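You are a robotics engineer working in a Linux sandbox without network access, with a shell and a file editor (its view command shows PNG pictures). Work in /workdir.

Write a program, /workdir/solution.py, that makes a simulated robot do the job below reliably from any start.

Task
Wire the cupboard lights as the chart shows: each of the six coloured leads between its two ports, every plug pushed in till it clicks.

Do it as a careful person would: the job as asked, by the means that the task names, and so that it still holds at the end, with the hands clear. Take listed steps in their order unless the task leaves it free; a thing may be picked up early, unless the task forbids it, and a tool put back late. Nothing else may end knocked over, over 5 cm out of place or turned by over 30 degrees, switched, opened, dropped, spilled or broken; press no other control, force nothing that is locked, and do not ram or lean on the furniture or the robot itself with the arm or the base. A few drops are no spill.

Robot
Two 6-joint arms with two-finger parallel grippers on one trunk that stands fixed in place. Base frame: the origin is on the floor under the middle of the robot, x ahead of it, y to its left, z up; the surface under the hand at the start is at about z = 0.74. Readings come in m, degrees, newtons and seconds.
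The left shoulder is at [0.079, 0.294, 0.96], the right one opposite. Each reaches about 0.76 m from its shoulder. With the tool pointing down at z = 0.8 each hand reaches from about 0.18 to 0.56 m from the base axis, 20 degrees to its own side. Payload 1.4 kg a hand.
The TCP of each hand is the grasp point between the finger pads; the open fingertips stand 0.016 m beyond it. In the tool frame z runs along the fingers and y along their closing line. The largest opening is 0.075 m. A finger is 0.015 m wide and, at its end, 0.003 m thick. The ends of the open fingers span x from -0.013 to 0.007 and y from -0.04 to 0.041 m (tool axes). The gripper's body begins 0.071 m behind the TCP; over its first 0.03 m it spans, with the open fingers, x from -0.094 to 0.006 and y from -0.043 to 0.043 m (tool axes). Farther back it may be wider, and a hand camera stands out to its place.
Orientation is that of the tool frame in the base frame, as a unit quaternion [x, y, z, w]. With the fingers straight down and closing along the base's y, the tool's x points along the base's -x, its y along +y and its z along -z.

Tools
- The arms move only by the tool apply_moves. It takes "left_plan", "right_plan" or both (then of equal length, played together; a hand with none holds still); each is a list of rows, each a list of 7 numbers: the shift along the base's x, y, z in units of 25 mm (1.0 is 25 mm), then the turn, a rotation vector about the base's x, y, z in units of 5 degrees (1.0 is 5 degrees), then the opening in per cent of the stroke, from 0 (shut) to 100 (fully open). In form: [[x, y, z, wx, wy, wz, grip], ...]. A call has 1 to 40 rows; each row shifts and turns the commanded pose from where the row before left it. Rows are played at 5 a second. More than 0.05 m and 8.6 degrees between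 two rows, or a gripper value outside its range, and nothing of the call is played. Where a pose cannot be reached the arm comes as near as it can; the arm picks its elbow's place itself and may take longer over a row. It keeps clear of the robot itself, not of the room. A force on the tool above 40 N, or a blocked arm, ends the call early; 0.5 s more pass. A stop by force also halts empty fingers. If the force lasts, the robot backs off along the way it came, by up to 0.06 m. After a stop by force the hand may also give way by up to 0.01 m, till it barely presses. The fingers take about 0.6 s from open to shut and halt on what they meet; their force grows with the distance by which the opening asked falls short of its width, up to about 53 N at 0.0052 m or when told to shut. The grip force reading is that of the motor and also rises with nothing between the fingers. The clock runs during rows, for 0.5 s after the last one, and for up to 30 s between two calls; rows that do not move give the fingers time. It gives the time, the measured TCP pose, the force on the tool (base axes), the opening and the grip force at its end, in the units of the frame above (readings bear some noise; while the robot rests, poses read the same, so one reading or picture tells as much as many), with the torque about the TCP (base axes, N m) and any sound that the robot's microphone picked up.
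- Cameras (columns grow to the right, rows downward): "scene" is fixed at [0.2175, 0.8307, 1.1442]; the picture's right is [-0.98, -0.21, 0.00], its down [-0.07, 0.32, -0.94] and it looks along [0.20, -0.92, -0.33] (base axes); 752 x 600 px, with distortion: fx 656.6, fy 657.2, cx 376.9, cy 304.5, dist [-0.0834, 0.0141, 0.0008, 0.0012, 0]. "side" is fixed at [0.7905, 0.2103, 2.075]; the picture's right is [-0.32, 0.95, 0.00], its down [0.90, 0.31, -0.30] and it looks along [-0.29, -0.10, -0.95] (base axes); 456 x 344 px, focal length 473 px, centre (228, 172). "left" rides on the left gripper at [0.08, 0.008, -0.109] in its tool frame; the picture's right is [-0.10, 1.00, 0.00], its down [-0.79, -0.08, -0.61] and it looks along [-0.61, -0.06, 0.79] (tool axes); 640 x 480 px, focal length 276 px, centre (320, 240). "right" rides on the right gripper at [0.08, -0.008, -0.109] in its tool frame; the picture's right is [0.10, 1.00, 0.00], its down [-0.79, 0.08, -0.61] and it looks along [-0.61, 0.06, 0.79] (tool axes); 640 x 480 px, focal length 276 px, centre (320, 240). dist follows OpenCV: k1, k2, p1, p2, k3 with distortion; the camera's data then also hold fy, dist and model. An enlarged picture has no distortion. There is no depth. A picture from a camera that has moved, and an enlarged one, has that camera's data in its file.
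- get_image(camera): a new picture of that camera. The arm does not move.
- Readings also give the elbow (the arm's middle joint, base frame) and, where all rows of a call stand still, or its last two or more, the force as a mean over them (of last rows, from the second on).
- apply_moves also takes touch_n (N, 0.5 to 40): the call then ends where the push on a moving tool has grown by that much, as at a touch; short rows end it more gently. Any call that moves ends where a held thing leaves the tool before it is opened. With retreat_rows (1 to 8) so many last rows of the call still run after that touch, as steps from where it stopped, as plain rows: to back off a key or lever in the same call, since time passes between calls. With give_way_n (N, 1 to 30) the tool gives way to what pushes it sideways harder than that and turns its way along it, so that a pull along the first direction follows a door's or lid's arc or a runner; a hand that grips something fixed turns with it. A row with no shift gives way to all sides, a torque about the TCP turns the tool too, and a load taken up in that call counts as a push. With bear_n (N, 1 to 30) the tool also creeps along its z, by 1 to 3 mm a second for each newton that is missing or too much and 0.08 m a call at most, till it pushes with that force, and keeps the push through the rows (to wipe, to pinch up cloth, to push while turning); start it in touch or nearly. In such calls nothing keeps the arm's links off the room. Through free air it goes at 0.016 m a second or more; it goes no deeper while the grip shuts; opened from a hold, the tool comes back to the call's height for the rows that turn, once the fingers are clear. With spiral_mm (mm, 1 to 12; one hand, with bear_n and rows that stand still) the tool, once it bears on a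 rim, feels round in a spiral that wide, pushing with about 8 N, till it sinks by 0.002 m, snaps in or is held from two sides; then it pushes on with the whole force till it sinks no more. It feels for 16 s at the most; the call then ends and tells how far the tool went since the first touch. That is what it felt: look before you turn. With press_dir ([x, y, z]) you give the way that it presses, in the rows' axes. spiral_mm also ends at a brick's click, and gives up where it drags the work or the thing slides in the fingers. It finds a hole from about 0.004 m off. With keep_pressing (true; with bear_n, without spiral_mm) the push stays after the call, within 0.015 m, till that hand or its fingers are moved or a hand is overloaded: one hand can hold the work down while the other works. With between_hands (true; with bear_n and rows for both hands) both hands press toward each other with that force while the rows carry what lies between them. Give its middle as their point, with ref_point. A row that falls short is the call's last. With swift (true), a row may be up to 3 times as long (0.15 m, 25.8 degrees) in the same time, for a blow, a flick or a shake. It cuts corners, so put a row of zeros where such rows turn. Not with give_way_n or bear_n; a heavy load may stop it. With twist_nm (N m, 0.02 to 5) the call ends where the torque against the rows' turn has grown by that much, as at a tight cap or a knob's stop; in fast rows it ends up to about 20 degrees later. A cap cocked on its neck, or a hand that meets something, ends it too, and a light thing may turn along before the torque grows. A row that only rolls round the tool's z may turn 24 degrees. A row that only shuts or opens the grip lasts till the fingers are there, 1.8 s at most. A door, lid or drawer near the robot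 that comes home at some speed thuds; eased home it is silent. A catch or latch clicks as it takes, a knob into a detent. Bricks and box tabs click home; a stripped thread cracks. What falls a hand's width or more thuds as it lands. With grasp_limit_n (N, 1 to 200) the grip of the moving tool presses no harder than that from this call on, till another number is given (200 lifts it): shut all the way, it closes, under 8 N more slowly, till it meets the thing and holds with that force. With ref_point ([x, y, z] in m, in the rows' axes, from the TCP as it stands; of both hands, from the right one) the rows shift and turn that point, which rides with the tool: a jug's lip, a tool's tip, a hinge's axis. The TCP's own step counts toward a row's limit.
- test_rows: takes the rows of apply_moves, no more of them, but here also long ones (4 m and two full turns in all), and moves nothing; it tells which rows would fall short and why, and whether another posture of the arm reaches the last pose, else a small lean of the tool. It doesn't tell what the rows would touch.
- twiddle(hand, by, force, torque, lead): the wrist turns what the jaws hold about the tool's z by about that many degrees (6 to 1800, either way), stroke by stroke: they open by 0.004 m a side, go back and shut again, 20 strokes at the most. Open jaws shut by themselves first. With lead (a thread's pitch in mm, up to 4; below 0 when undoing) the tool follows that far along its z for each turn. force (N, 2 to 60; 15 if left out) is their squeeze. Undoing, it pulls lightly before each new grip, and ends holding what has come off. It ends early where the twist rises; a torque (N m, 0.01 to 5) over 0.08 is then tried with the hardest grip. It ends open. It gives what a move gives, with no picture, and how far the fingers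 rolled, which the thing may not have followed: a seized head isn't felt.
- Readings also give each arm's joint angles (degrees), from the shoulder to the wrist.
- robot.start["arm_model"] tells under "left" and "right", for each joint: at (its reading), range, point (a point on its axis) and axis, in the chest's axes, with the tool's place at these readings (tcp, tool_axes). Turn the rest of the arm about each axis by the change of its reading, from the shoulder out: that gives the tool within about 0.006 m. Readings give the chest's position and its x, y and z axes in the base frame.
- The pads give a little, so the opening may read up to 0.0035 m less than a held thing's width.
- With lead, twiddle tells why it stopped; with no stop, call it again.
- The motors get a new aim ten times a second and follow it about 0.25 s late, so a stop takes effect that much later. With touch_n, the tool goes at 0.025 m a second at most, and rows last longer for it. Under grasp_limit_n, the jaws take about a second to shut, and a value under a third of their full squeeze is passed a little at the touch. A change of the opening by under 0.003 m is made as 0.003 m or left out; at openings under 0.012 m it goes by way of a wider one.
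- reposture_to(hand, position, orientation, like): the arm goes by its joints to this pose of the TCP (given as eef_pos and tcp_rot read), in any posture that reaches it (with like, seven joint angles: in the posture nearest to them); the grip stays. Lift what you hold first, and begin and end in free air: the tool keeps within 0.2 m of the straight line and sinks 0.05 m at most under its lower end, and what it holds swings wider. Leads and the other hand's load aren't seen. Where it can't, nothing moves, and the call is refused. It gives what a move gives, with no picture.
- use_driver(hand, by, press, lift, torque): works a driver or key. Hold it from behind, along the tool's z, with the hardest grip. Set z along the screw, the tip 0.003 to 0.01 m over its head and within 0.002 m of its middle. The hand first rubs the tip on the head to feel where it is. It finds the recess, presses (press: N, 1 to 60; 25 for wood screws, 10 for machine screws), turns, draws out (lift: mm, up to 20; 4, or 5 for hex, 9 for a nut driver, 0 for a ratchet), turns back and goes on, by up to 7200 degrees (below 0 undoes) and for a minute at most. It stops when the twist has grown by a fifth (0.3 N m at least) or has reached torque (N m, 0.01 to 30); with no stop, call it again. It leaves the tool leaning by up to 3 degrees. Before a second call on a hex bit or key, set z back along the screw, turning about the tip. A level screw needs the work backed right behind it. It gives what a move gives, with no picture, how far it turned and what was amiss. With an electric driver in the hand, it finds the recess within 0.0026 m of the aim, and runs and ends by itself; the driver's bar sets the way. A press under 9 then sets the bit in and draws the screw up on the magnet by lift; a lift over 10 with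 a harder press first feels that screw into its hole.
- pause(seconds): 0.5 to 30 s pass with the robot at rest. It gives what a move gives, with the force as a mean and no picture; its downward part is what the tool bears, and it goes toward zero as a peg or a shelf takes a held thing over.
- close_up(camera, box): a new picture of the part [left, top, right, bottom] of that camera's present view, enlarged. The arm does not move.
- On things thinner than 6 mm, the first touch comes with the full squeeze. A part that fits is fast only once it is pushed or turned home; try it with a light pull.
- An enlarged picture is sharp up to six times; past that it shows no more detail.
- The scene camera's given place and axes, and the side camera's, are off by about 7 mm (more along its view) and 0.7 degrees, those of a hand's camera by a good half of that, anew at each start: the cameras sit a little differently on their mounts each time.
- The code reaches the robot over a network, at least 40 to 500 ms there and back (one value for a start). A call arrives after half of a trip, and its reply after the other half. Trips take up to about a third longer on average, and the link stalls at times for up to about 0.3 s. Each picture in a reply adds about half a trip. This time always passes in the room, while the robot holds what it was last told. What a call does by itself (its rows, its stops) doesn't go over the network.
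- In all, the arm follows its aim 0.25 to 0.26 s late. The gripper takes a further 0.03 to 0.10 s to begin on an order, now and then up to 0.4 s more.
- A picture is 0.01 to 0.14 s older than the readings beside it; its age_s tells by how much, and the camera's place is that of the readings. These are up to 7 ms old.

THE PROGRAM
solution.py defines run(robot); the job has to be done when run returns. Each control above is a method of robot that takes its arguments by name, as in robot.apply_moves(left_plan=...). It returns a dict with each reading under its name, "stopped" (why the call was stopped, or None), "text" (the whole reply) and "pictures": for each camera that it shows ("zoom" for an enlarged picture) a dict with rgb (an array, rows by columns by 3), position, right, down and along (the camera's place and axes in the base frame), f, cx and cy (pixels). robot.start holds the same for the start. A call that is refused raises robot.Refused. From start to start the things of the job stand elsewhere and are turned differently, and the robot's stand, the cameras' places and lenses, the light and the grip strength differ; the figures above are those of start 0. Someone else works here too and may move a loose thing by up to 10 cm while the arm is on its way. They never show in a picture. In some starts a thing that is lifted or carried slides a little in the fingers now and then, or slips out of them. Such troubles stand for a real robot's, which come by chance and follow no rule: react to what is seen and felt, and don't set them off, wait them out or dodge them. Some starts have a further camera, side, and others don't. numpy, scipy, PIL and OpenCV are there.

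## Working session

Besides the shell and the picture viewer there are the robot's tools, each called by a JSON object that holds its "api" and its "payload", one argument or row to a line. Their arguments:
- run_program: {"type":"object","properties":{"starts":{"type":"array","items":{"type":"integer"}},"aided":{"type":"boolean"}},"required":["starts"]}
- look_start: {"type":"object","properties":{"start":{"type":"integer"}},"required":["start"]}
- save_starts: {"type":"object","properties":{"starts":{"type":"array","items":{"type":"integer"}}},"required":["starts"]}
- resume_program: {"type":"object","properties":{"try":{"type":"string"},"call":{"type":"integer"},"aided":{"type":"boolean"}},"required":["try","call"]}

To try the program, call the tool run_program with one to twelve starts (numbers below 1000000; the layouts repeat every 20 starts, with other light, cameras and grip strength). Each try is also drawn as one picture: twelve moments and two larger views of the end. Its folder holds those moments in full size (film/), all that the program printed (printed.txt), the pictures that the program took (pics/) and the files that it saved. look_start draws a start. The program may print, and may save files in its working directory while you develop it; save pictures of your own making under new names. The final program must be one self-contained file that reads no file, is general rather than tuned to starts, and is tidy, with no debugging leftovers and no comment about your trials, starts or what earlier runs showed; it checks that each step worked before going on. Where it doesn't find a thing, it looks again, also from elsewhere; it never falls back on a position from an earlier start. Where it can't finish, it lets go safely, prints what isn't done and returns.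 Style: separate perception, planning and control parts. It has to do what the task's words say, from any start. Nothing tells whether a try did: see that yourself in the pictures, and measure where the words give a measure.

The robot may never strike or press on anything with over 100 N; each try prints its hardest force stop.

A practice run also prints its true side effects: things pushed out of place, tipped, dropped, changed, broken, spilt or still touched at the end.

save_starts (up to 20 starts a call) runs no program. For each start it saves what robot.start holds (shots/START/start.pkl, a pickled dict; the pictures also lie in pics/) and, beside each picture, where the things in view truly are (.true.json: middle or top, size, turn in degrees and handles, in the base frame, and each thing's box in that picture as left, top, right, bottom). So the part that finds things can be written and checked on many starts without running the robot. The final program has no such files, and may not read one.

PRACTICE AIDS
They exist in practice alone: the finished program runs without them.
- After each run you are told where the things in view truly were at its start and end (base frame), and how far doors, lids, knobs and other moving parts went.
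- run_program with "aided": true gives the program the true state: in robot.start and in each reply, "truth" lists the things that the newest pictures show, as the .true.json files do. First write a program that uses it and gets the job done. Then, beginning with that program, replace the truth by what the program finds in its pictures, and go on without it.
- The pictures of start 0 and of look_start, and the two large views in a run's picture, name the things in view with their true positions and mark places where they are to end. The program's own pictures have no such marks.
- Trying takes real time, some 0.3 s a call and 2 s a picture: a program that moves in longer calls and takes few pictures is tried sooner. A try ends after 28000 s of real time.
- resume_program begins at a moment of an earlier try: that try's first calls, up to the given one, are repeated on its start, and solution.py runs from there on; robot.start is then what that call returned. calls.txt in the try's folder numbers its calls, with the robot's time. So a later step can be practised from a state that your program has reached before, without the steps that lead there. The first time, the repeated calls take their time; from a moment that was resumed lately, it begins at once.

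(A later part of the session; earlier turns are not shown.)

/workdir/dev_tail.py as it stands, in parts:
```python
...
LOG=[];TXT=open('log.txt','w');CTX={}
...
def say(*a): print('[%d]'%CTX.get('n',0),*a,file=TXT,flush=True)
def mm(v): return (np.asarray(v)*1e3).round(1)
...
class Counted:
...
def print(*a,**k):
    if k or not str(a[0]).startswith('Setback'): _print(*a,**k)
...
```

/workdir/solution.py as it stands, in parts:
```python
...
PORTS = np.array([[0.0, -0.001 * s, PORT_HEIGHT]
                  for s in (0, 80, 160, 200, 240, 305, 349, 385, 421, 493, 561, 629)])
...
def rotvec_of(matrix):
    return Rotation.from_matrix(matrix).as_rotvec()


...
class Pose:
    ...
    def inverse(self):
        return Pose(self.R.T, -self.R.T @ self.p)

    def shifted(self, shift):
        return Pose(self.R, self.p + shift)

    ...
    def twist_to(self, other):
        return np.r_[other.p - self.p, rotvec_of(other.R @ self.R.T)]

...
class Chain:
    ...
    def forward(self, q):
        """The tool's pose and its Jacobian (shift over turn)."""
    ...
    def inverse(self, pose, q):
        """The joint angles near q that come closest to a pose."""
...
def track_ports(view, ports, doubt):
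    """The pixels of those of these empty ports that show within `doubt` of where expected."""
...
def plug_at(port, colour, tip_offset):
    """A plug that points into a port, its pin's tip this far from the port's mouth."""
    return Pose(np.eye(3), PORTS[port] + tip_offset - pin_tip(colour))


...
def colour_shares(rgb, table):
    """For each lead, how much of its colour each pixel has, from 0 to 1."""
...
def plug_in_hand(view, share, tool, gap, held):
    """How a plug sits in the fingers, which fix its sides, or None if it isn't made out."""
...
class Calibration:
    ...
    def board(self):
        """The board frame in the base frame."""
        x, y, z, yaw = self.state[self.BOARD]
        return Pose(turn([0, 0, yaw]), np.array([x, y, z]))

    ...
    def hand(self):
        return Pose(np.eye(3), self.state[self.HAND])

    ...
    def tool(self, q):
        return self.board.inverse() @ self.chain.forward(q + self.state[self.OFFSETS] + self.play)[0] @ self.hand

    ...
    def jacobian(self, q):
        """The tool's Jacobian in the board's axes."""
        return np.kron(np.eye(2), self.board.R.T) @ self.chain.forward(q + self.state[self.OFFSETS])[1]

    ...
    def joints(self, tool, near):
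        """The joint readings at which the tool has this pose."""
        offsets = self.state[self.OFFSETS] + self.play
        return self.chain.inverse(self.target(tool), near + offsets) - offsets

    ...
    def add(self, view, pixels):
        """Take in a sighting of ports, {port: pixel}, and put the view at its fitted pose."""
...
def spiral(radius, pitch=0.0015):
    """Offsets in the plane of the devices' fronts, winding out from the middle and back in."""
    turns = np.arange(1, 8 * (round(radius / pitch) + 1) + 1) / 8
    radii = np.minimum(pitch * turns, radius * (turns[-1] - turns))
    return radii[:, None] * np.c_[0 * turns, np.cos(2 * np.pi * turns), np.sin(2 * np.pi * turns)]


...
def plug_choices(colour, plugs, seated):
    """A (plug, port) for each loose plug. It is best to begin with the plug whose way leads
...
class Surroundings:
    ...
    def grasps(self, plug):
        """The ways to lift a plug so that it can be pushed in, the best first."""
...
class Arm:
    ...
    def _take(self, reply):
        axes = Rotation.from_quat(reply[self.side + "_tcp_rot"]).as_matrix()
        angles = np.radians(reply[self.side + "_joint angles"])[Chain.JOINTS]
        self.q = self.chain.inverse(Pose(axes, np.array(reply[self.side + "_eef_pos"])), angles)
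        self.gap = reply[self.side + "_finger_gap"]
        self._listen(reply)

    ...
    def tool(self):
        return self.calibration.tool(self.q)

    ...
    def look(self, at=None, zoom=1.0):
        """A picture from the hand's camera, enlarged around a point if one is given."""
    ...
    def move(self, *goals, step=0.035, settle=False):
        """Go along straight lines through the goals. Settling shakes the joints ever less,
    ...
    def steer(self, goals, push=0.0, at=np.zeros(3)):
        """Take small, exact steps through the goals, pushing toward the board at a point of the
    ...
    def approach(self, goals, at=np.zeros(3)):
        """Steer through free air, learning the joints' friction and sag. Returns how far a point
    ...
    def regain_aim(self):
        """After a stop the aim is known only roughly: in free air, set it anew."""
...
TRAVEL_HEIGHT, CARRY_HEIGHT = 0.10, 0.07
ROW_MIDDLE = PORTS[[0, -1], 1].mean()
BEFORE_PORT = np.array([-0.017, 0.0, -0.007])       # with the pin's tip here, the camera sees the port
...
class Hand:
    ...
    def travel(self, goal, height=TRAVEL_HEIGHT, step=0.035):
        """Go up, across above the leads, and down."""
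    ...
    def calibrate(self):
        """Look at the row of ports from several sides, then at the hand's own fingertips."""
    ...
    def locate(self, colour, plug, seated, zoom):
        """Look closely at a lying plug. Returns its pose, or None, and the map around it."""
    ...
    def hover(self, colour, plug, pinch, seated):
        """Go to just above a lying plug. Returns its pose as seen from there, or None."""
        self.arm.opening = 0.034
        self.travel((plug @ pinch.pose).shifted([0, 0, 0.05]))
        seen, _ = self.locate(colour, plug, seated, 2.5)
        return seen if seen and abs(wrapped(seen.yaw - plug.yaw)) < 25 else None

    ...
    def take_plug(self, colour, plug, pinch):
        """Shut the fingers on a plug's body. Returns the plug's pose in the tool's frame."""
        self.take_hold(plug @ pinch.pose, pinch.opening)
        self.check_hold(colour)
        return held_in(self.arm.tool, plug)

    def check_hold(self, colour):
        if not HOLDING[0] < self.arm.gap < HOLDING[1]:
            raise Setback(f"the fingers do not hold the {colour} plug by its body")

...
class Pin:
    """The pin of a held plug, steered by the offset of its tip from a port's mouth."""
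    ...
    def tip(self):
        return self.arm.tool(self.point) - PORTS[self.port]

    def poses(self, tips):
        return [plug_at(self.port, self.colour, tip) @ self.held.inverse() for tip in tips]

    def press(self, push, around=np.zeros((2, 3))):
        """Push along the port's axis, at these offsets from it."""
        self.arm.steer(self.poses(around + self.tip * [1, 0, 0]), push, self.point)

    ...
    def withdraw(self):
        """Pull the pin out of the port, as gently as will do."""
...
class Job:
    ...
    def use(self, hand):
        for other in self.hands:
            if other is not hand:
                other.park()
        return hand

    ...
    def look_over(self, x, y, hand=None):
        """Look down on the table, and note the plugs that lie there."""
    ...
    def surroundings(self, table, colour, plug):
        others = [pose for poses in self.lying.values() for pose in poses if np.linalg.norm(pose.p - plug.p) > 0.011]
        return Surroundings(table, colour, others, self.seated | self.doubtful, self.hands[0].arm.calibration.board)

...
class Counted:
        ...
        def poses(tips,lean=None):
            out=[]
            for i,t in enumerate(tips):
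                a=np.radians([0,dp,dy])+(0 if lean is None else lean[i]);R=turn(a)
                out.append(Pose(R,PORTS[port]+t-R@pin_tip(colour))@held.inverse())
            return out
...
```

```bash
cd /workdir && cat src/35_fingers.py src/40_calib.py dev_tail.py tail_exp.py summ.py
```

```text
# --------------------------------------------------------------------------------------
# Perception: the fingertips
# --------------------------------------------------------------------------------------
def finger_apexes(view, tool, gap, backgrounds):
    """The pixels of both fingertips, or None. The brightest of several pictures leaves only
    the fingers dark."""
    brightest = np.max([cv2.GaussianBlur(log_grey(rgb), (0, 0), 0.5) for rgb in backgrounds], axis=0)
    step, apexes = 0.0002, []
    rows, columns = np.mgrid[-80:141, -90:91] * step
    for side in (-1, 1):
        apex = tool((FINGER_APEX + [0, gap / 2, 0]) * [1, side, 1])
        across = tool.R[:, 1]
        down = unit(np.cross(apex - view.pose.p, across))
        down *= np.sign(down @ view.pose.R[:, 1])
        pixels = view.project(apex + columns[..., None] * across + rows[..., None] * down)
        patch = np.exp(sample(brightest, pixels))
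        dark, light = np.percentile(patch[-60:], 10), np.median(patch[:50])
        if light < 1.8 * dark:
            return None
        labels, _ = ndimage.label(ndimage.binary_opening(patch < 0.55 * dark + 0.45 * light, np.ones((5, 5))))
        touching = labels[-1][labels[-1] > 0]
        if not len(touching):
            return None
        finger = labels == np.bincount(touching).argmax()
        top = finger.any(1).argmax()
        if top == 0 or top > 160 or not 0.003 < step * finger[top + 20].sum() < 0.009:
            return None
        column = np.nonzero(finger[top + 3:top + 10])[1].mean()
        apexes.append(view.project(apex + (column - 90) * step * across + (top - 80.5) * step * down))
    return np.array(apexes)


def seat_shift(view, tool, gap, apexes):
    """The shift of the camera, in the tool's axes, that puts the fingertips at these pixels."""
    points = tool((FINGER_APEX + [0, gap / 2, 0]) * [[1, -1, 1], [1, 1, 1]])
    across = [np.eye(3) - np.outer(ray, ray) for ray in unit(view.rays(apexes))]
    camera = np.linalg.solve(sum(across), sum(a @ point for a, point in zip(across, points)))
    return tool.R.T @ (camera - view.pose.p)


# --------------------------------------------------------------------------------------
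# Calibration
# --------------------------------------------------------------------------------------
class Calibration:
    """Where one hand and its camera truly are in the board frame, given the joint readings.

    The unknowns are an offset for each joint, the hand's shift at the end of the arm, the
    camera's turn on the hand and the board's place. They are fitted to all sightings of
    ports; what is left over at the latest sighting is put down to the joints' play.
    """
    OFFSETS, HAND, CAMERA, BOARD = slice(0, 6), slice(6, 9), slice(9, 12), slice(12, 16)
    DOUBT = np.r_[np.radians([1.0, 1.5, 1.5, 2.5, 2.5, 2.5]), [0.006] * 3, np.radians([0.4] * 3),
                  0.1, 0.2, 0.0015, 0.3]
    PLAY = np.radians([0.15, 0.08, 0.08, 0.12, 0.15, 0.15])
    PIXEL_DOUBT = 0.001     # radians
    PIVOT = FINGER_APEX * [1, 0, 1]

    def __init__(self, chain, given_seat):
        self.chain, self.given_seat = chain, given_seat
        self.prior = np.r_[np.zeros(12), BOARD_GUESS, 0.0]
        self.state = self.prior.copy()
        self.sightings = []
        self.seat_shift = np.zeros(3)
        self.play = np.zeros(6)

    @property
    def board(self):
        """The board frame in the base frame."""
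        x, y, z, yaw = self.state[self.BOARD]
        return Pose(turn([0, 0, yaw]), np.array([x, y, z]))

    @property
    def hand(self):
        return Pose(np.eye(3), self.state[self.HAND])

    @property
    def seat(self):
        """The camera in the tool frame; its errors turn it about the fingertips."""
        rotation = turn(self.state[self.CAMERA])
        return Pose(rotation, self.PIVOT + self.seat_shift - rotation @ self.PIVOT) @ self.given_seat

    def tool(self, q):
        return self.board.inverse() @ self.chain.forward(q + self.state[self.OFFSETS] + self.play)[0] @ self.hand

    def camera(self, q):
        return self.tool(q) @ self.seat

    def jacobian(self, q):
        """The tool's Jacobian in the board's axes."""
        return np.kron(np.eye(2), self.board.R.T) @ self.chain.forward(q + self.state[self.OFFSETS])[1]

    def target(self, tool):
        """The pose in the base frame at which the arm's end puts the tool there."""
        return self.board @ tool @ self.hand.inverse()

    def joints(self, tool, near):
        """The joint readings at which the tool has this pose."""
        offsets = self.state[self.OFFSETS] + self.play
        return self.chain.inverse(self.target(tool), near + offsets) - offsets

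    def expect_board(self, other):
        """Begin from where the other arm has found the board."""
        self.prior[self.BOARD] = self.state[self.BOARD] = other.state[self.BOARD]

    def shift_seat(self, shift):
        """The camera is found to sit this much farther on the hand; its own place stays."""
        self.seat_shift += shift
        self.state[self.HAND] -= shift

    def add(self, view, pixels):
        """Take in a sighting of ports, {port: pixel}, and put the view at its fitted pose."""
        flat = (np.array(list(pixels.values())) - view.centre) / view.f
        self.sightings.append((view.q, PORTS[list(pixels)], flat))
        self.play = np.zeros(6)
        for _ in range(8):
            normal = np.diag(self.DOUBT ** -2.0)
            gradient = normal @ (self.prior - self.state)
            for sighting in self.sightings:
                miss, by_state, covariance = self._linearise(*sighting)
                weighed = np.linalg.solve(covariance, np.c_[by_state, miss])
                excess = max(0.0, miss @ weighed[:, -1] / len(miss) - 3) if len(self.sightings) > 4 else 0.0
                normal += by_state.T @ weighed[:, :-1] / (1 + excess / 10)
                gradient += by_state.T @ weighed[:, -1] / (1 + excess / 10)
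            step = np.linalg.solve(normal, gradient)
            self.state += step
            if np.abs(step).max() < 1e-3:
                break
        miss, by_state, covariance = self._linearise(*self.sightings[-1])
        self.play = self.PLAY ** 2 * (by_state[:, self.OFFSETS].T @ np.linalg.solve(covariance, miss))
        view.pose = self.camera(view.q)

    def _linearise(self, q, points, flat):
        """A sighting's miss, how it changes with the unknowns, and its covariance."""
        tool = self.tool(q)
        view = View(None, 1.0, np.zeros(2), q, tool @ self.seat)
        camera, none, up = view.pose.p, np.zeros((3, 3)), np.array([0.0, 0.0, 1.0])
        by_joints = self.jacobian(q)
        by_joints[:3] -= skew(camera - tool(-self.hand.p)) @ by_joints[3:]
        by_hand = np.block([[tool.R, -skew(camera - tool(self.PIVOT)) @ tool.R], [none, tool.R]])
        by_board = np.c_[np.r_[-self.board.R.T, none], np.r_[-np.cross(up, camera), -up]]
        by_state = view.pixel_jacobian(points) @ np.hstack([by_joints, by_hand, by_board])
        by_play = by_state[:, self.OFFSETS] * self.PLAY
        miss = (flat - view.project(points)).ravel()
        return miss, by_state, by_play @ by_play.T + self.PIXEL_DOUBT ** 2 * np.eye(len(miss))


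# ---- development logging ----
import pickle,sys,time,traceback
LOG=[];TXT=open('log.txt','w');CTX={}
np.set_printoptions(precision=4,suppress=True,linewidth=200)
def pack(v):
    if isinstance(v,View): return dict(v.__dict__,pose=(v.pose.R,v.pose.p),rgb=cv2.imencode('.png',v.rgb)[1])
    if isinstance(v,Pose): return (v.R,v.p)
    return v
def keep(tag,**kw): LOG.append(dict(tag=tag,n=CTX.get('n',0),**{k:pack(v) for k,v in kw.items()}))
def say(*a): print('[%d]'%CTX.get('n',0),*a,file=TXT,flush=True)
def mm(v): return (np.asarray(v)*1e3).round(1)
def pl(p): return '%.0f,%.0f,%.0f'%(p.p[0]*1e3,p.p[1]*1e3,p.yaw)
def wrap(owner,name):
    def deco(f):
        old=getattr(owner,name) if owner else globals()[name]
        g=lambda *a,**k:f(old,*a,**k)
        setattr(owner,name,g) if owner else globals().__setitem__(name,g)
    return deco
class Counted:
    def __init__(s,r): s.r=r
    def __getattr__(s,k):
        v=getattr(s.r,k)
        if k in('start','Refused'): return v
        def f(**kw):
            CTX['n']=CTX.get('n',0)+1;r=v(**kw)
            for l in r['text'].split('\n'):
                if l.startswith(('heard','stopped')): say('   *',l[:150])
            return r
        return f
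def ctx(arm): return dict(tool=arm.tool,gap=arm.gap,side=arm.side,table=CTX['hands'][arm.side].table,colour=CTX.get('colour'),port=CTX.get('port'))
@wrap(Hand,'__init__')
def _(old,self,robot,side):
    old(self,robot,side);CTX.setdefault('hands',{})[side]=self
@wrap(Arm,'_take')
def _(old,self,reply):
    old(self,reply);self.reply=reply;CTX['arm']=self
@wrap(Arm,'play')
def _(old,self,aims):
    q0=self.q.copy()
    try: old(self,aims)
    finally: keep('call',side=self.side,aims=np.array(aims),q0=q0,q=self.q.copy(),F=self.reply[self.side+'_ft_force'],T=self.reply[self.side+'_ft_torque'],gap=self.gap,tool=self.tool,time=self.reply['time'])
@wrap(Arm,'look')
def _(old,self,*a,**k):
    v=old(self,*a,**k);CTX['view']=v;CTX['arm']=self;return v
@wrap(Arm,'steer')
def _(old,self,goals,push=0.0,at=np.zeros(3)):
    r=old(self,goals,push,at)
    if CTX.get('port') is not None and np.any(at): say('   push %4.1f'%push,'tip',mm(self.tool(at)-PORTS[CTX['port']]),'goal',mm(goals[-1](at)-PORTS[CTX['port']]),'F',self.reply[self.side+'_ft_force'],'rows',len(goals));keep('push',push=push,tip=self.tool(at)-PORTS[CTX['port']],clicked=self.clicked,port=CTX['port'],rows=len(goals),F=self.reply[self.side+'_ft_force'])
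    else: say('   steer err',mm(self.tool.p-goals[-1].p),'z',mm(goals[-1].p[2]))
    return r
@wrap(Calibration,'add')
def _(old,self,view,px):
    t=self.tool(view.q);old(self,view,px);say('  ports',list(px),mm(self.tool(view.q).p-t.p))
@wrap(Calibration,'shift_seat')
def _(old,self,sh):
    old(self,sh);say('CAL finger seat',mm(sh),'hand',mm(self.state[6:9]),'board',self.state[12:],'offs',np.degrees(self.state[:6]).round(1))
@wrap(None,'fit_plug')
def _(old,view,share,prior,*a,**k):
    p,s=old(view,share,prior,*a,**k);t=prior.twist_to(p);say('  fit',CTX.get('stage'),mm(t[:3]),np.degrees(t[3:]).round(1),'support %.1f %.1f'%tuple(s))
    keep('fit',v=view if view is not CTX.get('kept') else None,prior=prior,plug=p,support=min(s),stage=CTX.get('stage'),**ctx(CTX['arm']));CTX['kept']=view;return p,s
@wrap(Job,'look_over')
def _(old,self,x,y,h=None):
    m=old(self,x,y,h);h=h or self.hand_at(y)
    keep('over',v=m.view,seated=set(self.seated),lying={c:[pack(p) for p in l] for c,l in self.lying.items()},**ctx(h.arm))
    say('over',h.arm.side,'x %.0f y %.0f'%(x*1e3,y*1e3),' '.join('%s:%s'%(c,';'.join(pl(p) for p in l)) for c,l in self.lying.items() if l));return m
@wrap(Hand,'locate')
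def _(old,self,colour,plug,seated,zoom):
    CTX['stage']='hover' if zoom>2.2 else 'top';r=old(self,colour,plug,seated,zoom)
    if r[0] is None: keep('lost',v=r[1].view,plug=plug,stage=CTX['stage'],**ctx(self.arm));say('NOTE lost from',CTX['stage'])
    return r
@wrap(Job,'connect')
def _(old,self,hand,colour,plug,pinch,port):
    CTX['port']=None;say('PICK',hand.arm.side,colour,pl(plug),'along %.0f open %.0f cost %.2f'%(pinch.pose(PAD_TIP)[0]*1e3,pinch.opening*1e3,pinch.cost+30*pinch.opening))
    old(self,hand,colour,plug,pinch,port)
@wrap(Hand,'drag')
def _(old,self,colour,start,opening,path):
    say('DRAG',self.arm.side,colour,'at',mm(start(PAD_TIP)),'yaw %.0f'%wrapped(start.yaw+180),'open',mm(opening),'to',mm(path[-1](PAD_TIP)),'yaw %.0f'%wrapped(path[-1].yaw+180));old(self,colour,start,opening,path);say('NOTE gap',self.arm.gap)
@wrap(Hand,'take_hold')
def _(old,self,tool,opening):
    try: old(self,tool,opening)
    finally: say('  hold err',mm(self.arm.tool.p-tool.p),'gap',self.arm.gap,'fr',np.degrees(self.arm.friction).round(1),'sag',np.degrees(self.arm.sag).round(1))
@wrap(Hand,'plug_in')
def _(old,self,colour,port,*a):
    CTX.update(port=port,stage='front',tries=0);say('PLUG',colour,port);old(self,colour,port,*a);say('  SEATED',port,'tries',CTX['tries'])
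@wrap(Job,'plug_anew')
def _(old,self,colour,port):
    CTX['port']=port;say('PICK ANEW',colour,port);old(self,colour,port)
@wrap(Hand,'empty_ports')
def _(old,self,port):
    r=old(self,port);keep('check',v=CTX['view'],empty=r,at=port,**ctx(self.arm));say('CHECK',port,r);return r
@wrap(Pin,'push_home')
def _(old,self,*a):
    CTX['tries']+=1;ok=old(self,*a)
    if HOME_PICS or not ok:
        v=self.arm.look(PORTS[self.port]-[.015,0,0],3.0);keep('home' if ok else 'miss',v=v,plug=self.arm.tool@self.held,**ctx(self.arm))
    return ok
@wrap(Job,'work_on')
def _(old,self,colour):
    CTX['colour']=colour;CTX['port']=None
    try: old(self,colour)
    except Setback as e: say('SETBACK',colour,e);raise
HOME_PICS=False
_print=print
def print(*a,**k):
    if k or not str(a[0]).startswith('Setback'): _print(*a,**k)
_run=run
def run(robot):
    t=time.process_time()
    try: _run(Counted(robot))
    finally: say('END cpu %.0f'%(time.process_time()-t),'time',CTX['arm'].reply['time']);pickle.dump(LOG,open('log.pkl','wb'))

def main(robot):
    job=Job(robot);left,right=job.hands;hand=job.use(right);hand.calibrate();arm=hand.arm
    # finger contact with the devices
    arm.opening=.012
    for port,pitch in ((6,35),(6,28),(10,35)):
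        P=PORTS[port]+[0,.012,-BODY_WIDTH/2];g=lambda x:pinch_pose(P+[x,0,0],0,pitch)
        hand.travel(g(-.035),.07);arm.approach([g(-.03),g(-.026)]);arm.steer([g(x) for x in np.arange(-.022,.001,.003)]);a=arm.tool(PAD_TIP)[0]
        arm.steer([g(a)]*2,4.0,PAD_TIP);say('NOTE contact',port,pitch,mm(a),mm(arm.tool(PAD_TIP)[0]));arm.move(g(-.04))
    job.look_over(-.29,ROW_MIDDLE-.15,right)
    best=None
    for colour in('yellow','green','purple'):
        if len(job.lying[colour])<2: continue
        plug,port=plug_choices(colour,job.lying[colour],set())[0]
        seen,near=hand.locate(colour,plug,set(),2.0)
        if seen is None: continue
        g=job.surroundings(near,colour,seen).grasps(seen)
        if g and (best is None or g[0].cost<best[0].cost-.1): best=(g[0],colour,seen,port)
    pinch,colour,plug,port=best;CTX['colour']=colour
    say('PICK',colour,port,pinch.cost+.78);plug=hand.hover(colour,plug,pinch,set());held=hand.take_plug(colour,plug,pinch)
    CTX.update(port=port,stage='front')
    before=lambda:plug_at(port,colour,BEFORE_PORT)@held.inverse()
    hand.travel(before().shifted([-.03,0,.015]),CARRY_HEIGHT,step=.02)
    V=[('base',0,0),('dp+3',3,0),('dp-3',-3,0),('dy+',0,2.5),('dy-',0,-2.5),('wob',0,0),('down0',0,0)]
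    for name,dp,dy in V+V[::-1]:
        arm.move(before(),step=.01,settle=True);arm.regain_aim()
        v=arm.look(PORTS[port]-[.015,0,0],2.0);px=track_ports(v,range(12),.005)
        if px: arm.calibration.add(v,px)
        hand.check_hold(colour)
        h0=held;held=plug_in_hand(v,colour_shares(v.rgb,hand.table)[colour],arm.tool,arm.gap,held) or held
        pin=Pin(arm,colour,port,held);Arm.DOWN=0.0 if name=='down0' else .15
        def poses(tips,lean=None):
            out=[]
            for i,t in enumerate(tips):
                a=np.radians([0,dp,dy])+(0 if lean is None else lean[i]);R=turn(a)
                out.append(Pose(R,PORTS[port]+t-R@pin_tip(colour))@held.inverse())
            return out
        pin.poses=poses
        try:
            arm.approach(poses([[-.014,0,-.003],[-.011,0,0]]),pin.point);arm.approach(poses([[-.007,0,0]]),pin.point);arm.approach(poses([[-.003,0,0]]),pin.point)
            arm.clicked=False
            arm.steer(poses([[-.001,0,0],[.001,0,0],[.003,0,0]]),0.,pin.point);pin.press(2.);pin.press(3.,spiral(.003));m=pin.tip;tr=[]
            for push in range(9,30,2):
                if name=='wob':
                    a=np.arange(7)*np.pi/3;lean=np.radians(1.5)*np.c_[0*a,np.cos(a),np.sin(a)];lean[-1]=0
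                    arm.steer(poses([pin.tip*[1,0,0]]*7,lean),push,pin.point)
                else: pin.press(push)
                tr.append(round(pin.tip[0]*1e3,1));F=arm.reply['right_ft_force']
                if arm.clicked or(push>=17 and pin.tip[0]-pin.FLEX*push<.0005): break
            ok=arm.clicked
            arm.steer(poses([[pin.tip[0]-.9*pin.FLEX*push,0,0]]*2),0.,pin.point)
            say('RESULT %-6s'%name,'snap' if ok else 'FAIL',push,'F',F,'m',mm(m),'rest %.1f'%(pin.tip[0]*1e3),'slip %.1f'%np.degrees(h0.twist_to(held)[4]),tr)
            Arm.DOWN=.15;pin.withdraw()
        except Setback as e: say('RESULT',name,'setback',e)
def run(robot):
    try: main(Counted(robot))
    except Setback as e: print('ended',e)
    finally: pickle.dump(LOG,open('log.pkl','wb'))
def _lead(self,q,push,lever):
    jacobian=self.calibration.jacobian(q)
    for down in np.linspace(Arm.DOWN,0.8,40):
        force=push*np.array([1.0,0.0,-down]);lead=jacobian.T@np.r_[force,np.cross(lever,force)]/self.STIFFNESS
        if np.all(np.linalg.norm((jacobian@lead).reshape(2,3),axis=1)<self.MOST_LEAD): break
    return lead
Arm.DOWN=.15;Arm._lead_for=_lead
import sys,re,glob
for pat in sys.argv[1:]:
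  for path in sorted(glob.glob(f'/workdir/runs/{pat}*/log.txt')):
    print('==',path.split('/')[-2]);cur='';last=0;ff=''
    for l in open(path):
        l=re.sub(r' +',' ',l.rstrip()).replace('[ ','[').replace(' ]',']')
        if ' CAL ' in l: print(l[:150])
        if 'PICK' in l or 'DRAG' in l or 'CHECK' in l and '{' in l or ' END' in l:
            if cur: print(cur)
            cur=l.replace('PICK ','').replace('along -4 open 26 ','')
        elif ' fit front' in l:
            m=re.findall(r'-?\d+\.\d*',l);ff=ff or ' |f%s,%s p%s s%s'%(m[0],m[2],m[4],m[6])
        elif 'hold err' in l: cur+=' z'+l.split(']')[1].split()[-1]+(' gap'+l.split('gap ')[1].split()[0] if not 0.0105<float(l.split('gap ')[1].split()[0])<0.0135 else '')
        elif 'PLUG' in l: cur+=' ->'+l.split()[-1]
        elif ' push ' in l:
            cur+=ff;ff=''
            p=float(l.split()[2]);t=l.split('tip ')[1].split(' goal')[0]
            if p==3: cur+=' m'+t
            if p>3: last=p;F=l.split(' F [')[1].split(',')[0]
            if p<0: cur+=' pull%d'%-p
        elif 'heard' in l and 'snap' not in l: cur+=' *'+l.split('heard: ')[1]
        elif 'stopped' in l and 'SETBACK' not in l: cur+=' *STOP'
        elif 'SEATED' in l: cur+=' OK%d(%s)'%(last,F)
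        elif 'SETBACK' in l: print(cur+ff,'\n   !!',l[:130]);cur='';ff=''
        elif 'NOTE' in l: cur+=' <'+l.split('NOTE ')[1]+'>'
    print(cur)
```

```bash
cd /workdir && ls runs; grep -l "bear_n" -r --include=*.py . | head -20; grep -l "bear" runs/*/calls.txt | head -20; ls runs/014_start5 | head -20
```

```text
002_start1
003_start0
004_start0
005_start0
005_start3
006_start0
006_start3
007_start0
008_start0
009_start0
009_start3
010_start3
011_start0
011_start3
011_start5
011_start6
012_start0
012_start5
012_start6
013_start0
013_start3
013_start5
013_start6
014_start0
014_start11
014_start3
014_start5
014_start6
014_start8
calls.txt
film
film.png
log.pkl
log.txt
pics
printed.txt
solution.py
```

```bash
cd /workdir && for s in 0 5; do echo == $s; grep -h "RESULT\|PICK\|stopped" runs/014_start$s/log.txt | cut -c1-220; done
```

```text
== 0
[40] PICK green 6 0.017560244
[67] RESULT base   snap 25 F [-24.2, -2.5, 7.8] m [ 5.5 -1.   0.5] rest 11.4 slip -0.0 [np.float64(7.9), np.float64(9.2), np.float64(10.4), np.float64(11.3), np.float64(11.8), np.float64(12.8), np.float64(13.1), np.float
[92] RESULT dp+3   snap 27 F [-24.6, -1.5, 10.7] m [ 7.1 -1.3  0.3] rest 11.5 slip 0.0 [np.float64(8.9), np.float64(10.2), np.float64(10.8), np.float64(11.6), np.float64(12.3), np.float64(12.9), np.float64(13.2), np.floa
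[116] RESULT dp-3   snap 25 F [-21.4, -0.8, 6.8] m [ 5.7 -1.8  0.5] rest 11.2 slip 0.0 [np.float64(8.0), np.float64(9.1), np.float64(9.8), np.float64(10.9), np.float64(11.6), np.float64(12.3), np.float64(12.7), np.float6
[123]    * stopped in row 4 (right hand): the force on the tool passed its limit at 40 N (the readings are from after the stop); the commanded pose is now the me
[123] RESULT dp-3 setback stopped in row 4 (right hand): the force on the tool passed its limit at 40 N (the readings are from after the stop); the commanded pose is now the measured one
[144] RESULT dy+    FAIL 29 F [-18.2, 2.2, 5.2] m [5.8 2.1 4.4] rest 3.1 slip 0.1 [np.float64(7.2), np.float64(7.9), np.float64(8.4), np.float64(9.2), np.float64(9.5), np.float64(9.8), np.float64(9.9), np.float64(10.1), 
[163] RESULT dy-    snap 25 F [-20.0, 1.2, 9.8] m [ 6.5 -1.4  0.3] rest 11.4 slip 0.1 [np.float64(8.6), np.float64(10.0), np.float64(10.7), np.float64(11.4), np.float64(12.7), np.float64(13.4), np.float64(13.6), np.float
[183]    * stopped in row 9 (right hand): the arm was blocked; the commanded pose is now the measured one
[183] RESULT wob setback stopped in row 9 (right hand): the arm was blocked; the commanded pose is now the measured one
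[204] RESULT down0  FAIL 29 F [-16.3, 4.2, 5.7] m [7.1 2.7 6.7] rest 5.1 slip 0.0 [np.float64(8.9), np.float64(9.5), np.float64(10.0), np.float64(10.7), np.float64(11.0), np.float64(11.1), np.float64(11.2), np.float64(11
[223] RESULT down0  snap 25 F [-21.1, 0.0, 8.0] m [ 7.4 -0.9  1.2] rest 12.2 slip 0.1 [np.float64(9.2), np.float64(10.8), np.float64(11.9), np.float64(12.7), np.float64(13.1), np.float64(13.5), np.float64(14.5), np.float
[240]    * stopped in row 9 (right hand): the arm was blocked; the commanded pose is now the measured one
[240] RESULT wob setback stopped in row 9 (right hand): the arm was blocked; the commanded pose is now the measured one
[260] RESULT dy-    snap 27 F [-20.8, 1.6, 8.9] m [ 9.8 -2.9  1.1] rest 14.4 slip 0.1 [np.float64(12.0), np.float64(13.2), np.float64(14.3), np.float64(15.4), np.float64(16.0), np.float64(16.5), np.float64(17.2), np.floa
[286] RESULT dy+    FAIL 29 F [-24.8, 0.9, 12.3] m [10.  -1.6  0.7] rest 10.8 slip 0.1 [np.float64(12.2), np.float64(13.3), np.float64(14.1), np.float64(14.7), np.float64(15.7), np.float64(15.9), np.float64(16.7), np.flo
[307] RESULT dp-3   snap 25 F [-21.0, 0.7, 6.1] m [ 9.1 -0.3  0.7] rest 14.1 slip 0.0 [np.float64(11.2), np.float64(12.4), np.float64(13.2), np.float64(13.8), np.float64(15.1), np.float64(15.6), np.float64(15.9), np.floa
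[332] RESULT dp+3   FAIL 29 F [-22.0, 2.2, 11.7] m [ 9.1 -0.9 -0.3] rest 10.6 slip 2.5 [np.float64(11.3), np.float64(12.7), np.float64(13.2), np.float64(13.6), np.float64(14.3), np.float64(14.8), np.float64(15.4), np.flo
[354] RESULT base   snap 25 F [-22.0, -1.2, 5.6] m [ 9.  -0.9  0.7] rest 14.1 slip 0.0 [np.float64(11.4), np.float64(12.3), np.float64(13.0), np.float64(13.9), np.float64(14.7), np.float64(15.5), np.float64(16.8), np.flo
== 5
[39] PICK purple 8 0.05548638
[67] RESULT base   snap 27 F [-22.9, -0.2, 11.9] m [ 3.3 -0.3  1.2] rest 11.0 slip 0.0 [np.float64(5.7), np.float64(6.7), np.float64(7.9), np.float64(8.7), np.float64(9.1), np.float64(9.4), np.float64(10.0), np.float64(1
[91] RESULT dp+3   snap 27 F [-24.3, 0.7, 18.0] m [ 3.2 -0.9  1.1] rest 10.5 slip -4.1 [np.float64(5.4), np.float64(6.6), np.float64(8.0), np.float64(9.0), np.float64(9.1), np.float64(9.4), np.float64(9.8), np.float64(10
[116] RESULT dp-3   FAIL 29 F [-24.8, -0.3, 17.5] m [ 1.3 -0.4  1.3] rest 3.5 slip -0.1 [np.float64(3.6), np.float64(5.0), np.float64(5.7), np.float64(6.3), np.float64(6.7), np.float64(6.7), np.float64(6.8), np.float64(7
[139] RESULT dy+    FAIL 29 F [-26.2, 0.6, 17.4] m [ 0.3 -1.7  0.7] rest 3.0 slip -0.1 [np.float64(2.5), np.float64(3.6), np.float64(5.1), np.float64(6.1), np.float64(6.4), np.float64(6.7), np.float64(6.7), np.float64(6.
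[163] RESULT dy-    FAIL 29 F [-26.7, -0.1, 18.0] m [ 1.9 -1.3  1.2] rest 4.5 slip -3.3 [np.float64(3.7), np.float64(5.3), np.float64(6.0), np.float64(6.7), np.float64(6.9), np.float64(7.4), np.float64(7.8), np.float64(8
[180]    * stopped in row 9 (right hand): the arm was blocked; the commanded pose is now the measured one
[180] RESULT wob setback stopped in row 9 (right hand): the arm was blocked; the commanded pose is now the measured one
[201] RESULT down0  FAIL 29 F [-25.4, -0.4, 19.2] m [ 1.6 -0.5  2.2] rest 3.2 slip -0.1 [np.float64(3.3), np.float64(3.8), np.float64(5.1), np.float64(5.6), np.float64(6.0), np.float64(6.1), np.float64(6.3), np.float64(7
[225] RESULT down0  FAIL 27 F [-24.4, -0.9, 17.2] m [ 0.2 -1.9  1.7] rest 2.3 slip -0.1 [np.float64(2.2), np.float64(3.3), np.float64(4.0), np.float64(4.8), np.float64(5.6), np.float64(6.3), np.float64(6.3), np.float64(6
[241]    * stopped in row 9 (right hand): the arm was blocked; the commanded pose is now the measured one
[241] RESULT wob setback stopped in row 9 (right hand): the arm was blocked; the commanded pose is now the measured one
[262] RESULT dy-    FAIL 29 F [-23.7, -1.7, 18.7] m [ 3.4 -0.3  2.4] rest 4.0 slip -3.0 [np.float64(5.0), np.float64(5.6), np.float64(6.1), np.float64(6.5), np.float64(6.6), np.float64(7.0), np.float64(7.6), np.float64(7
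[287] RESULT dy+    FAIL 29 F [-23.0, -0.9, 18.8] m [ 0.8 -0.7  1.5] rest 3.0 slip -0.0 [np.float64(2.9), np.float64(4.1), np.float64(4.6), np.float64(5.6), np.float64(6.4), np.float64(7.1), np.float64(7.1), np.float64(7
[309] RESULT dp-3   FAIL 25 F [-22.9, 0.2, 13.9] m [ 0.  -0.7  1.6] rest 1.9 slip -0.1 [np.float64(2.7), np.float64(4.1), np.float64(4.9), np.float64(5.3), np.float64(5.6), np.float64(5.7), np.float64(5.8), np.float64(5.
[331] RESULT dp+3   snap 25 F [-21.0, 0.3, 13.4] m [ 0.8 -0.9  1.4] rest 7.8 slip -0.1 [np.float64(2.9), np.float64(4.1), np.float64(5.1), np.float64(5.9), np.float64(6.3), np.float64(6.5), np.float64(6.9), np.float64(7.
[356] RESULT base   FAIL 27 F [-19.4, 0.9, 16.6] m [ 0.2 -0.6  1.3] rest 2.3 slip -0.1 [np.float64(2.5), np.float64(3.6), np.float64(5.2), np.float64(5.8), np.float64(5.9), np.float64(6.0), np.float64(6.1), np.float64(6.
```

```bash
cd /workdir && cat > tail_exp.py <<'EOF'

def raw(arm,aims,**kw):
    steps=[arm.aim]+list(aims);poses=[arm.chain.forward(q)[0] for q in steps]
    rows=[[*map(float,t[:3]/.025),*map(float,np.degrees(t[3:])/5),0.0] for t in (a.twist_to(b) for a,b in zip(poses,poses[1:]))]
    t0=arm.reply['time'];r=arm.robot.apply_moves(**{arm.side+'_plan':rows},**kw);arm._take(r)
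    say('TEXT',' | '.join(l for l in r['text'].split('\n') if not l.startswith(('left','right_j','right_e','chest','right_tcp')))[:700],'dt %.1f'%(r['time']-t0))
    arm.aim=steps[-1]
    if r['stopped']: arm.aim,arm.aim_known=arm.q.copy(),False
    return r
def main(robot):
    job=Job(robot);left,right=job.hands;hand=job.use(right);hand.calibrate();arm=hand.arm
    job.look_over(-.29,ROW_MIDDLE-.15,right)
    best=None
    for colour in('yellow','green','purple'):
        if len(job.lying[colour])<2: continue
        plug,port=plug_choices(colour,job.lying[colour],set())[0]
        seen,near=hand.locate(colour,plug,set(),2.0)
        if seen is None: continue
        g=job.surroundings(near,colour,seen).grasps(seen)
        if g and (best is None or g[0].cost<best[0].cost-.1): best=(g[0],colour,seen,port)
    pinch,colour,plug,port=best;CTX['colour']=colour
    say('PICK',colour,port,pinch.cost+.78);plug=hand.hover(colour,plug,pinch,set());held=hand.take_plug(colour,plug,pinch)
    CTX.update(port=port,stage='front')
    before=lambda:plug_at(port,colour,BEFORE_PORT)@held.inverse()
    hand.travel(before().shifted([-.03,0,.015]),CARRY_HEIGHT,step=.02)
    for name in ('bearlead','swift','bearpure'):
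        arm.move(before(),step=.01);arm.regain_aim();arm.move(before(),step=.01,settle=True)
        v=arm.look(PORTS[port]-[.015,0,0],2.0);px=track_ports(v,range(12),.005)
        if px: arm.calibration.add(v,px)
        hand.check_hold(colour)
        h0=held;held=plug_in_hand(v,colour_shares(v.rgb,hand.table)[colour],arm.tool,arm.gap,held) or held
        pin=Pin(arm,colour,port,held);poses=pin.poses
        def aim_for(push,down=0.0):
            goal=poses([pin.tip*[1,0,0]])[0];q=arm.calibration.joints(goal,arm.q);f=push*np.array([1,0,-down])
            return q+arm.sag+arm.calibration.jacobian(q).T@np.r_[f,np.cross(goal.R@pin.point,f)]/arm.STIFFNESS
        def state(tag):
            P=arm.tool@held;say('RESULT',name,tag,'click',arm.clicked,'tip',mm(pin.tip),'rot',np.degrees(rotvec_of(P.R)).round(1),'F',arm.reply['right_ft_force'],'stopped',bool(arm.reply['stopped']))
        try:
            arm.approach(poses([[-.014,0,-.003],[-.011,0,0]]),pin.point);arm.approach(poses([[-.007,0,0]]),pin.point);arm.approach(poses([[-.003,0,0]]),pin.point)
            arm.clicked=False
            arm.steer(poses([[-.001,0,0],[.001,0,0],[.003,0,0]]),0.,pin.point);pin.press(2.);pin.press(3.,spiral(.003));state('m')
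            way=[float(v) for v in arm.calibration.board.R[:,0]]
            if name=='bearpure':
                raw(arm,[arm.aim]*10,bear_n=15,press_dir=way);state(15)
                raw(arm,[arm.aim]*10,bear_n=25,press_dir=way);state(25)
            else:
                pin.press(8);pin.press(13);state(13)
                for push in (17,20,23,26):
                    a=aim_for(push,.05);lead=arm.tool.twist_to(arm.calibration.tool(a));say('RESULT lead',mm(np.linalg.norm(lead[:3])),np.degrees(np.linalg.norm(lead[3:])).round(1))
                    aims=list(np.linspace(arm.aim,a,5)[1:])+[a]*2
                    r=raw(arm,aims,**(dict(swift=True) if name=='swift' else dict(bear_n=push,press_dir=way)));state(push)
                    if arm.clicked or r['stopped']: break
            arm.steer(poses([[pin.tip[0]-.003,0,0]]*2),0.,pin.point);state('rest')
            pin.withdraw()
        except Setback as e: say('RESULT',name,'setback',e)
def run(robot):
    try: main(Counted(robot))
    except Setback as e: print('ended',e)
    finally: pickle.dump(LOG,open('log.pkl','wb'))
EOF
cat src/[0-9]*.py dev_tail.py tail_exp.py > solution.py && python -m py_compile solution.py
```

```text
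(no output)
```

{"api": "run_program", "payload": {
  "starts": [0,5]
}}

```text
start 0: the program ran to its end; ended at 161 s after 96 calls; force stops 1, the hardest at 40 N; side effects: green lead a is still touched; picture: runs/015_start0/film.png
truly, at the start (base frame, m): red lead middle [0.323, 0.278, 0.743]; red plug middle [0.424, 0.331, 0.746], turned -77.0 degrees; red plug middle [0.437, 0.273, 0.746], turned -77.0 degrees; black lead middle [0.36, 0.193, 0.744]; black plug middle [0.471, 0.224, 0.746], turned -88.0 degrees; black plug middle [0.473, 0.164, 0.747], turned -93.0 degrees; blue lead middle [0.35, 0.129, 0.744]; blue plug middle [0.46, 0.086, 0.746], turned -121.0 degrees; blue plug middle [0.42, 0.047, 0.746], turned -123.0 degrees; yellow lead middle [0.328, -0.052, 0.743]; yellow plug middle [0.437, -0.021, 0.746], turned -89.0 degrees; yellow plug middle [0.438, -0.081, 0.746], turned -89.0 degrees; green lead middle [0.263, -0.192, 0.744]; green plug middle [0.349, -0.117, 0.746], turned -64.0 degrees; green plug middle [0.375, -0.172, 0.747], turned -66.0 degrees; purple lead middle [0.298, -0.241, 0.743]
truly, at the end (base frame, m): red lead middle [0.323, 0.278, 0.743]; red plug middle [0.424, 0.331, 0.746], turned -77.0 degrees; red plug middle [0.437, 0.273, 0.746], turned -77.0 degrees; black lead middle [0.36, 0.193, 0.744]; black plug middle [0.471, 0.224, 0.746], turned -88.0 degrees; black plug middle [0.473, 0.164, 0.747], turned -93.0 degrees; blue lead middle [0.35, 0.129, 0.744]; blue plug middle [0.46, 0.086, 0.746], turned -121.0 degrees; blue plug middle [0.42, 0.047, 0.746], turned -123.0 degrees; yellow lead middle [0.327, -0.052, 0.743]; yellow plug middle [0.435, -0.019, 0.746], turned -89.0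 degrees; yellow plug middle [0.438, -0.081, 0.746], turned -89.0 degrees; green lead middle [0.383, -0.04, 0.761]; green plug middle [0.52, -0.015, 0.782], turned -85.0 degrees; green plug middle [0.406, -0.172, 0.746], turned -147.0 degrees; purple lead middle [0.298, -0.241, 0.743]

start 5: the program ran to its end; ended at 149 s after 91 calls; force stops 0; side effects: purple lead a is still touched; picture: runs/015_start5/film.png
truly, at the start (base frame, m): red lead middle [0.332, 0.122, 0.743]; red plug middle [0.429, 0.182, 0.746], turned -74.0 degrees; red plug middle [0.446, 0.124, 0.746], turned -74.0 degrees; black lead middle [0.292, 0.007, 0.745]; black plug middle [0.37, 0.086, 0.746], turned -57.0 degrees; black plug middle [0.403, 0.049, 0.747], turned -63.0 degrees; blue lead middle [0.288, -0.015, 0.744]; blue plug middle [0.401, -0.036, 0.746], turned -115.0 degrees; blue plug middle [0.372, -0.089, 0.746], turned -114.0 degrees; yellow lead middle [0.325, -0.227, 0.743]; yellow plug middle [0.401, -0.142, 0.746], turned -57.0 degrees; yellow plug middle [0.433, -0.192, 0.746], turned -57.0 degrees; green lead middle [0.256, -0.33, 0.743]; green plug middle [0.365, -0.296, 0.746], turned -88.0 degrees; green plug middle [0.367, -0.356, 0.746], turned -88.0 degrees; purple lead middle [0.306, -0.503, 0.743]
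truly, at the end (base frame, m): red lead middle [0.332, 0.122, 0.743]; red plug middle [0.429, 0.182, 0.746], turned -74.0 degrees; red plug middle [0.446, 0.124, 0.746], turned -74.0 degrees; black lead middle [0.292, 0.007, 0.745]; black plug middle [0.37, 0.086, 0.746], turned -57.0 degrees; black plug middle [0.403, 0.049, 0.747], turned -63.0 degrees; blue lead middle [0.288, -0.015, 0.744]; blue plug middle [0.401, -0.036, 0.746], turned -115.0 degrees; blue plug middle [0.372, -0.089, 0.746], turned -114.0 degrees; yellow lead middle [0.325, -0.227, 0.743]; yellow plug middle [0.401, -0.142, 0.746], turned -57.0 degrees; yellow plug middle [0.433, -0.192, 0.746], turned -57.0 degrees; green lead middle [0.256, -0.33, 0.743]; green plug middle [0.365, -0.296, 0.746], turned -88.0 degrees; green plug middle [0.367, -0.356, 0.746], turned -88.0 degrees; purple lead middle [0.35, -0.313, 0.757]
```

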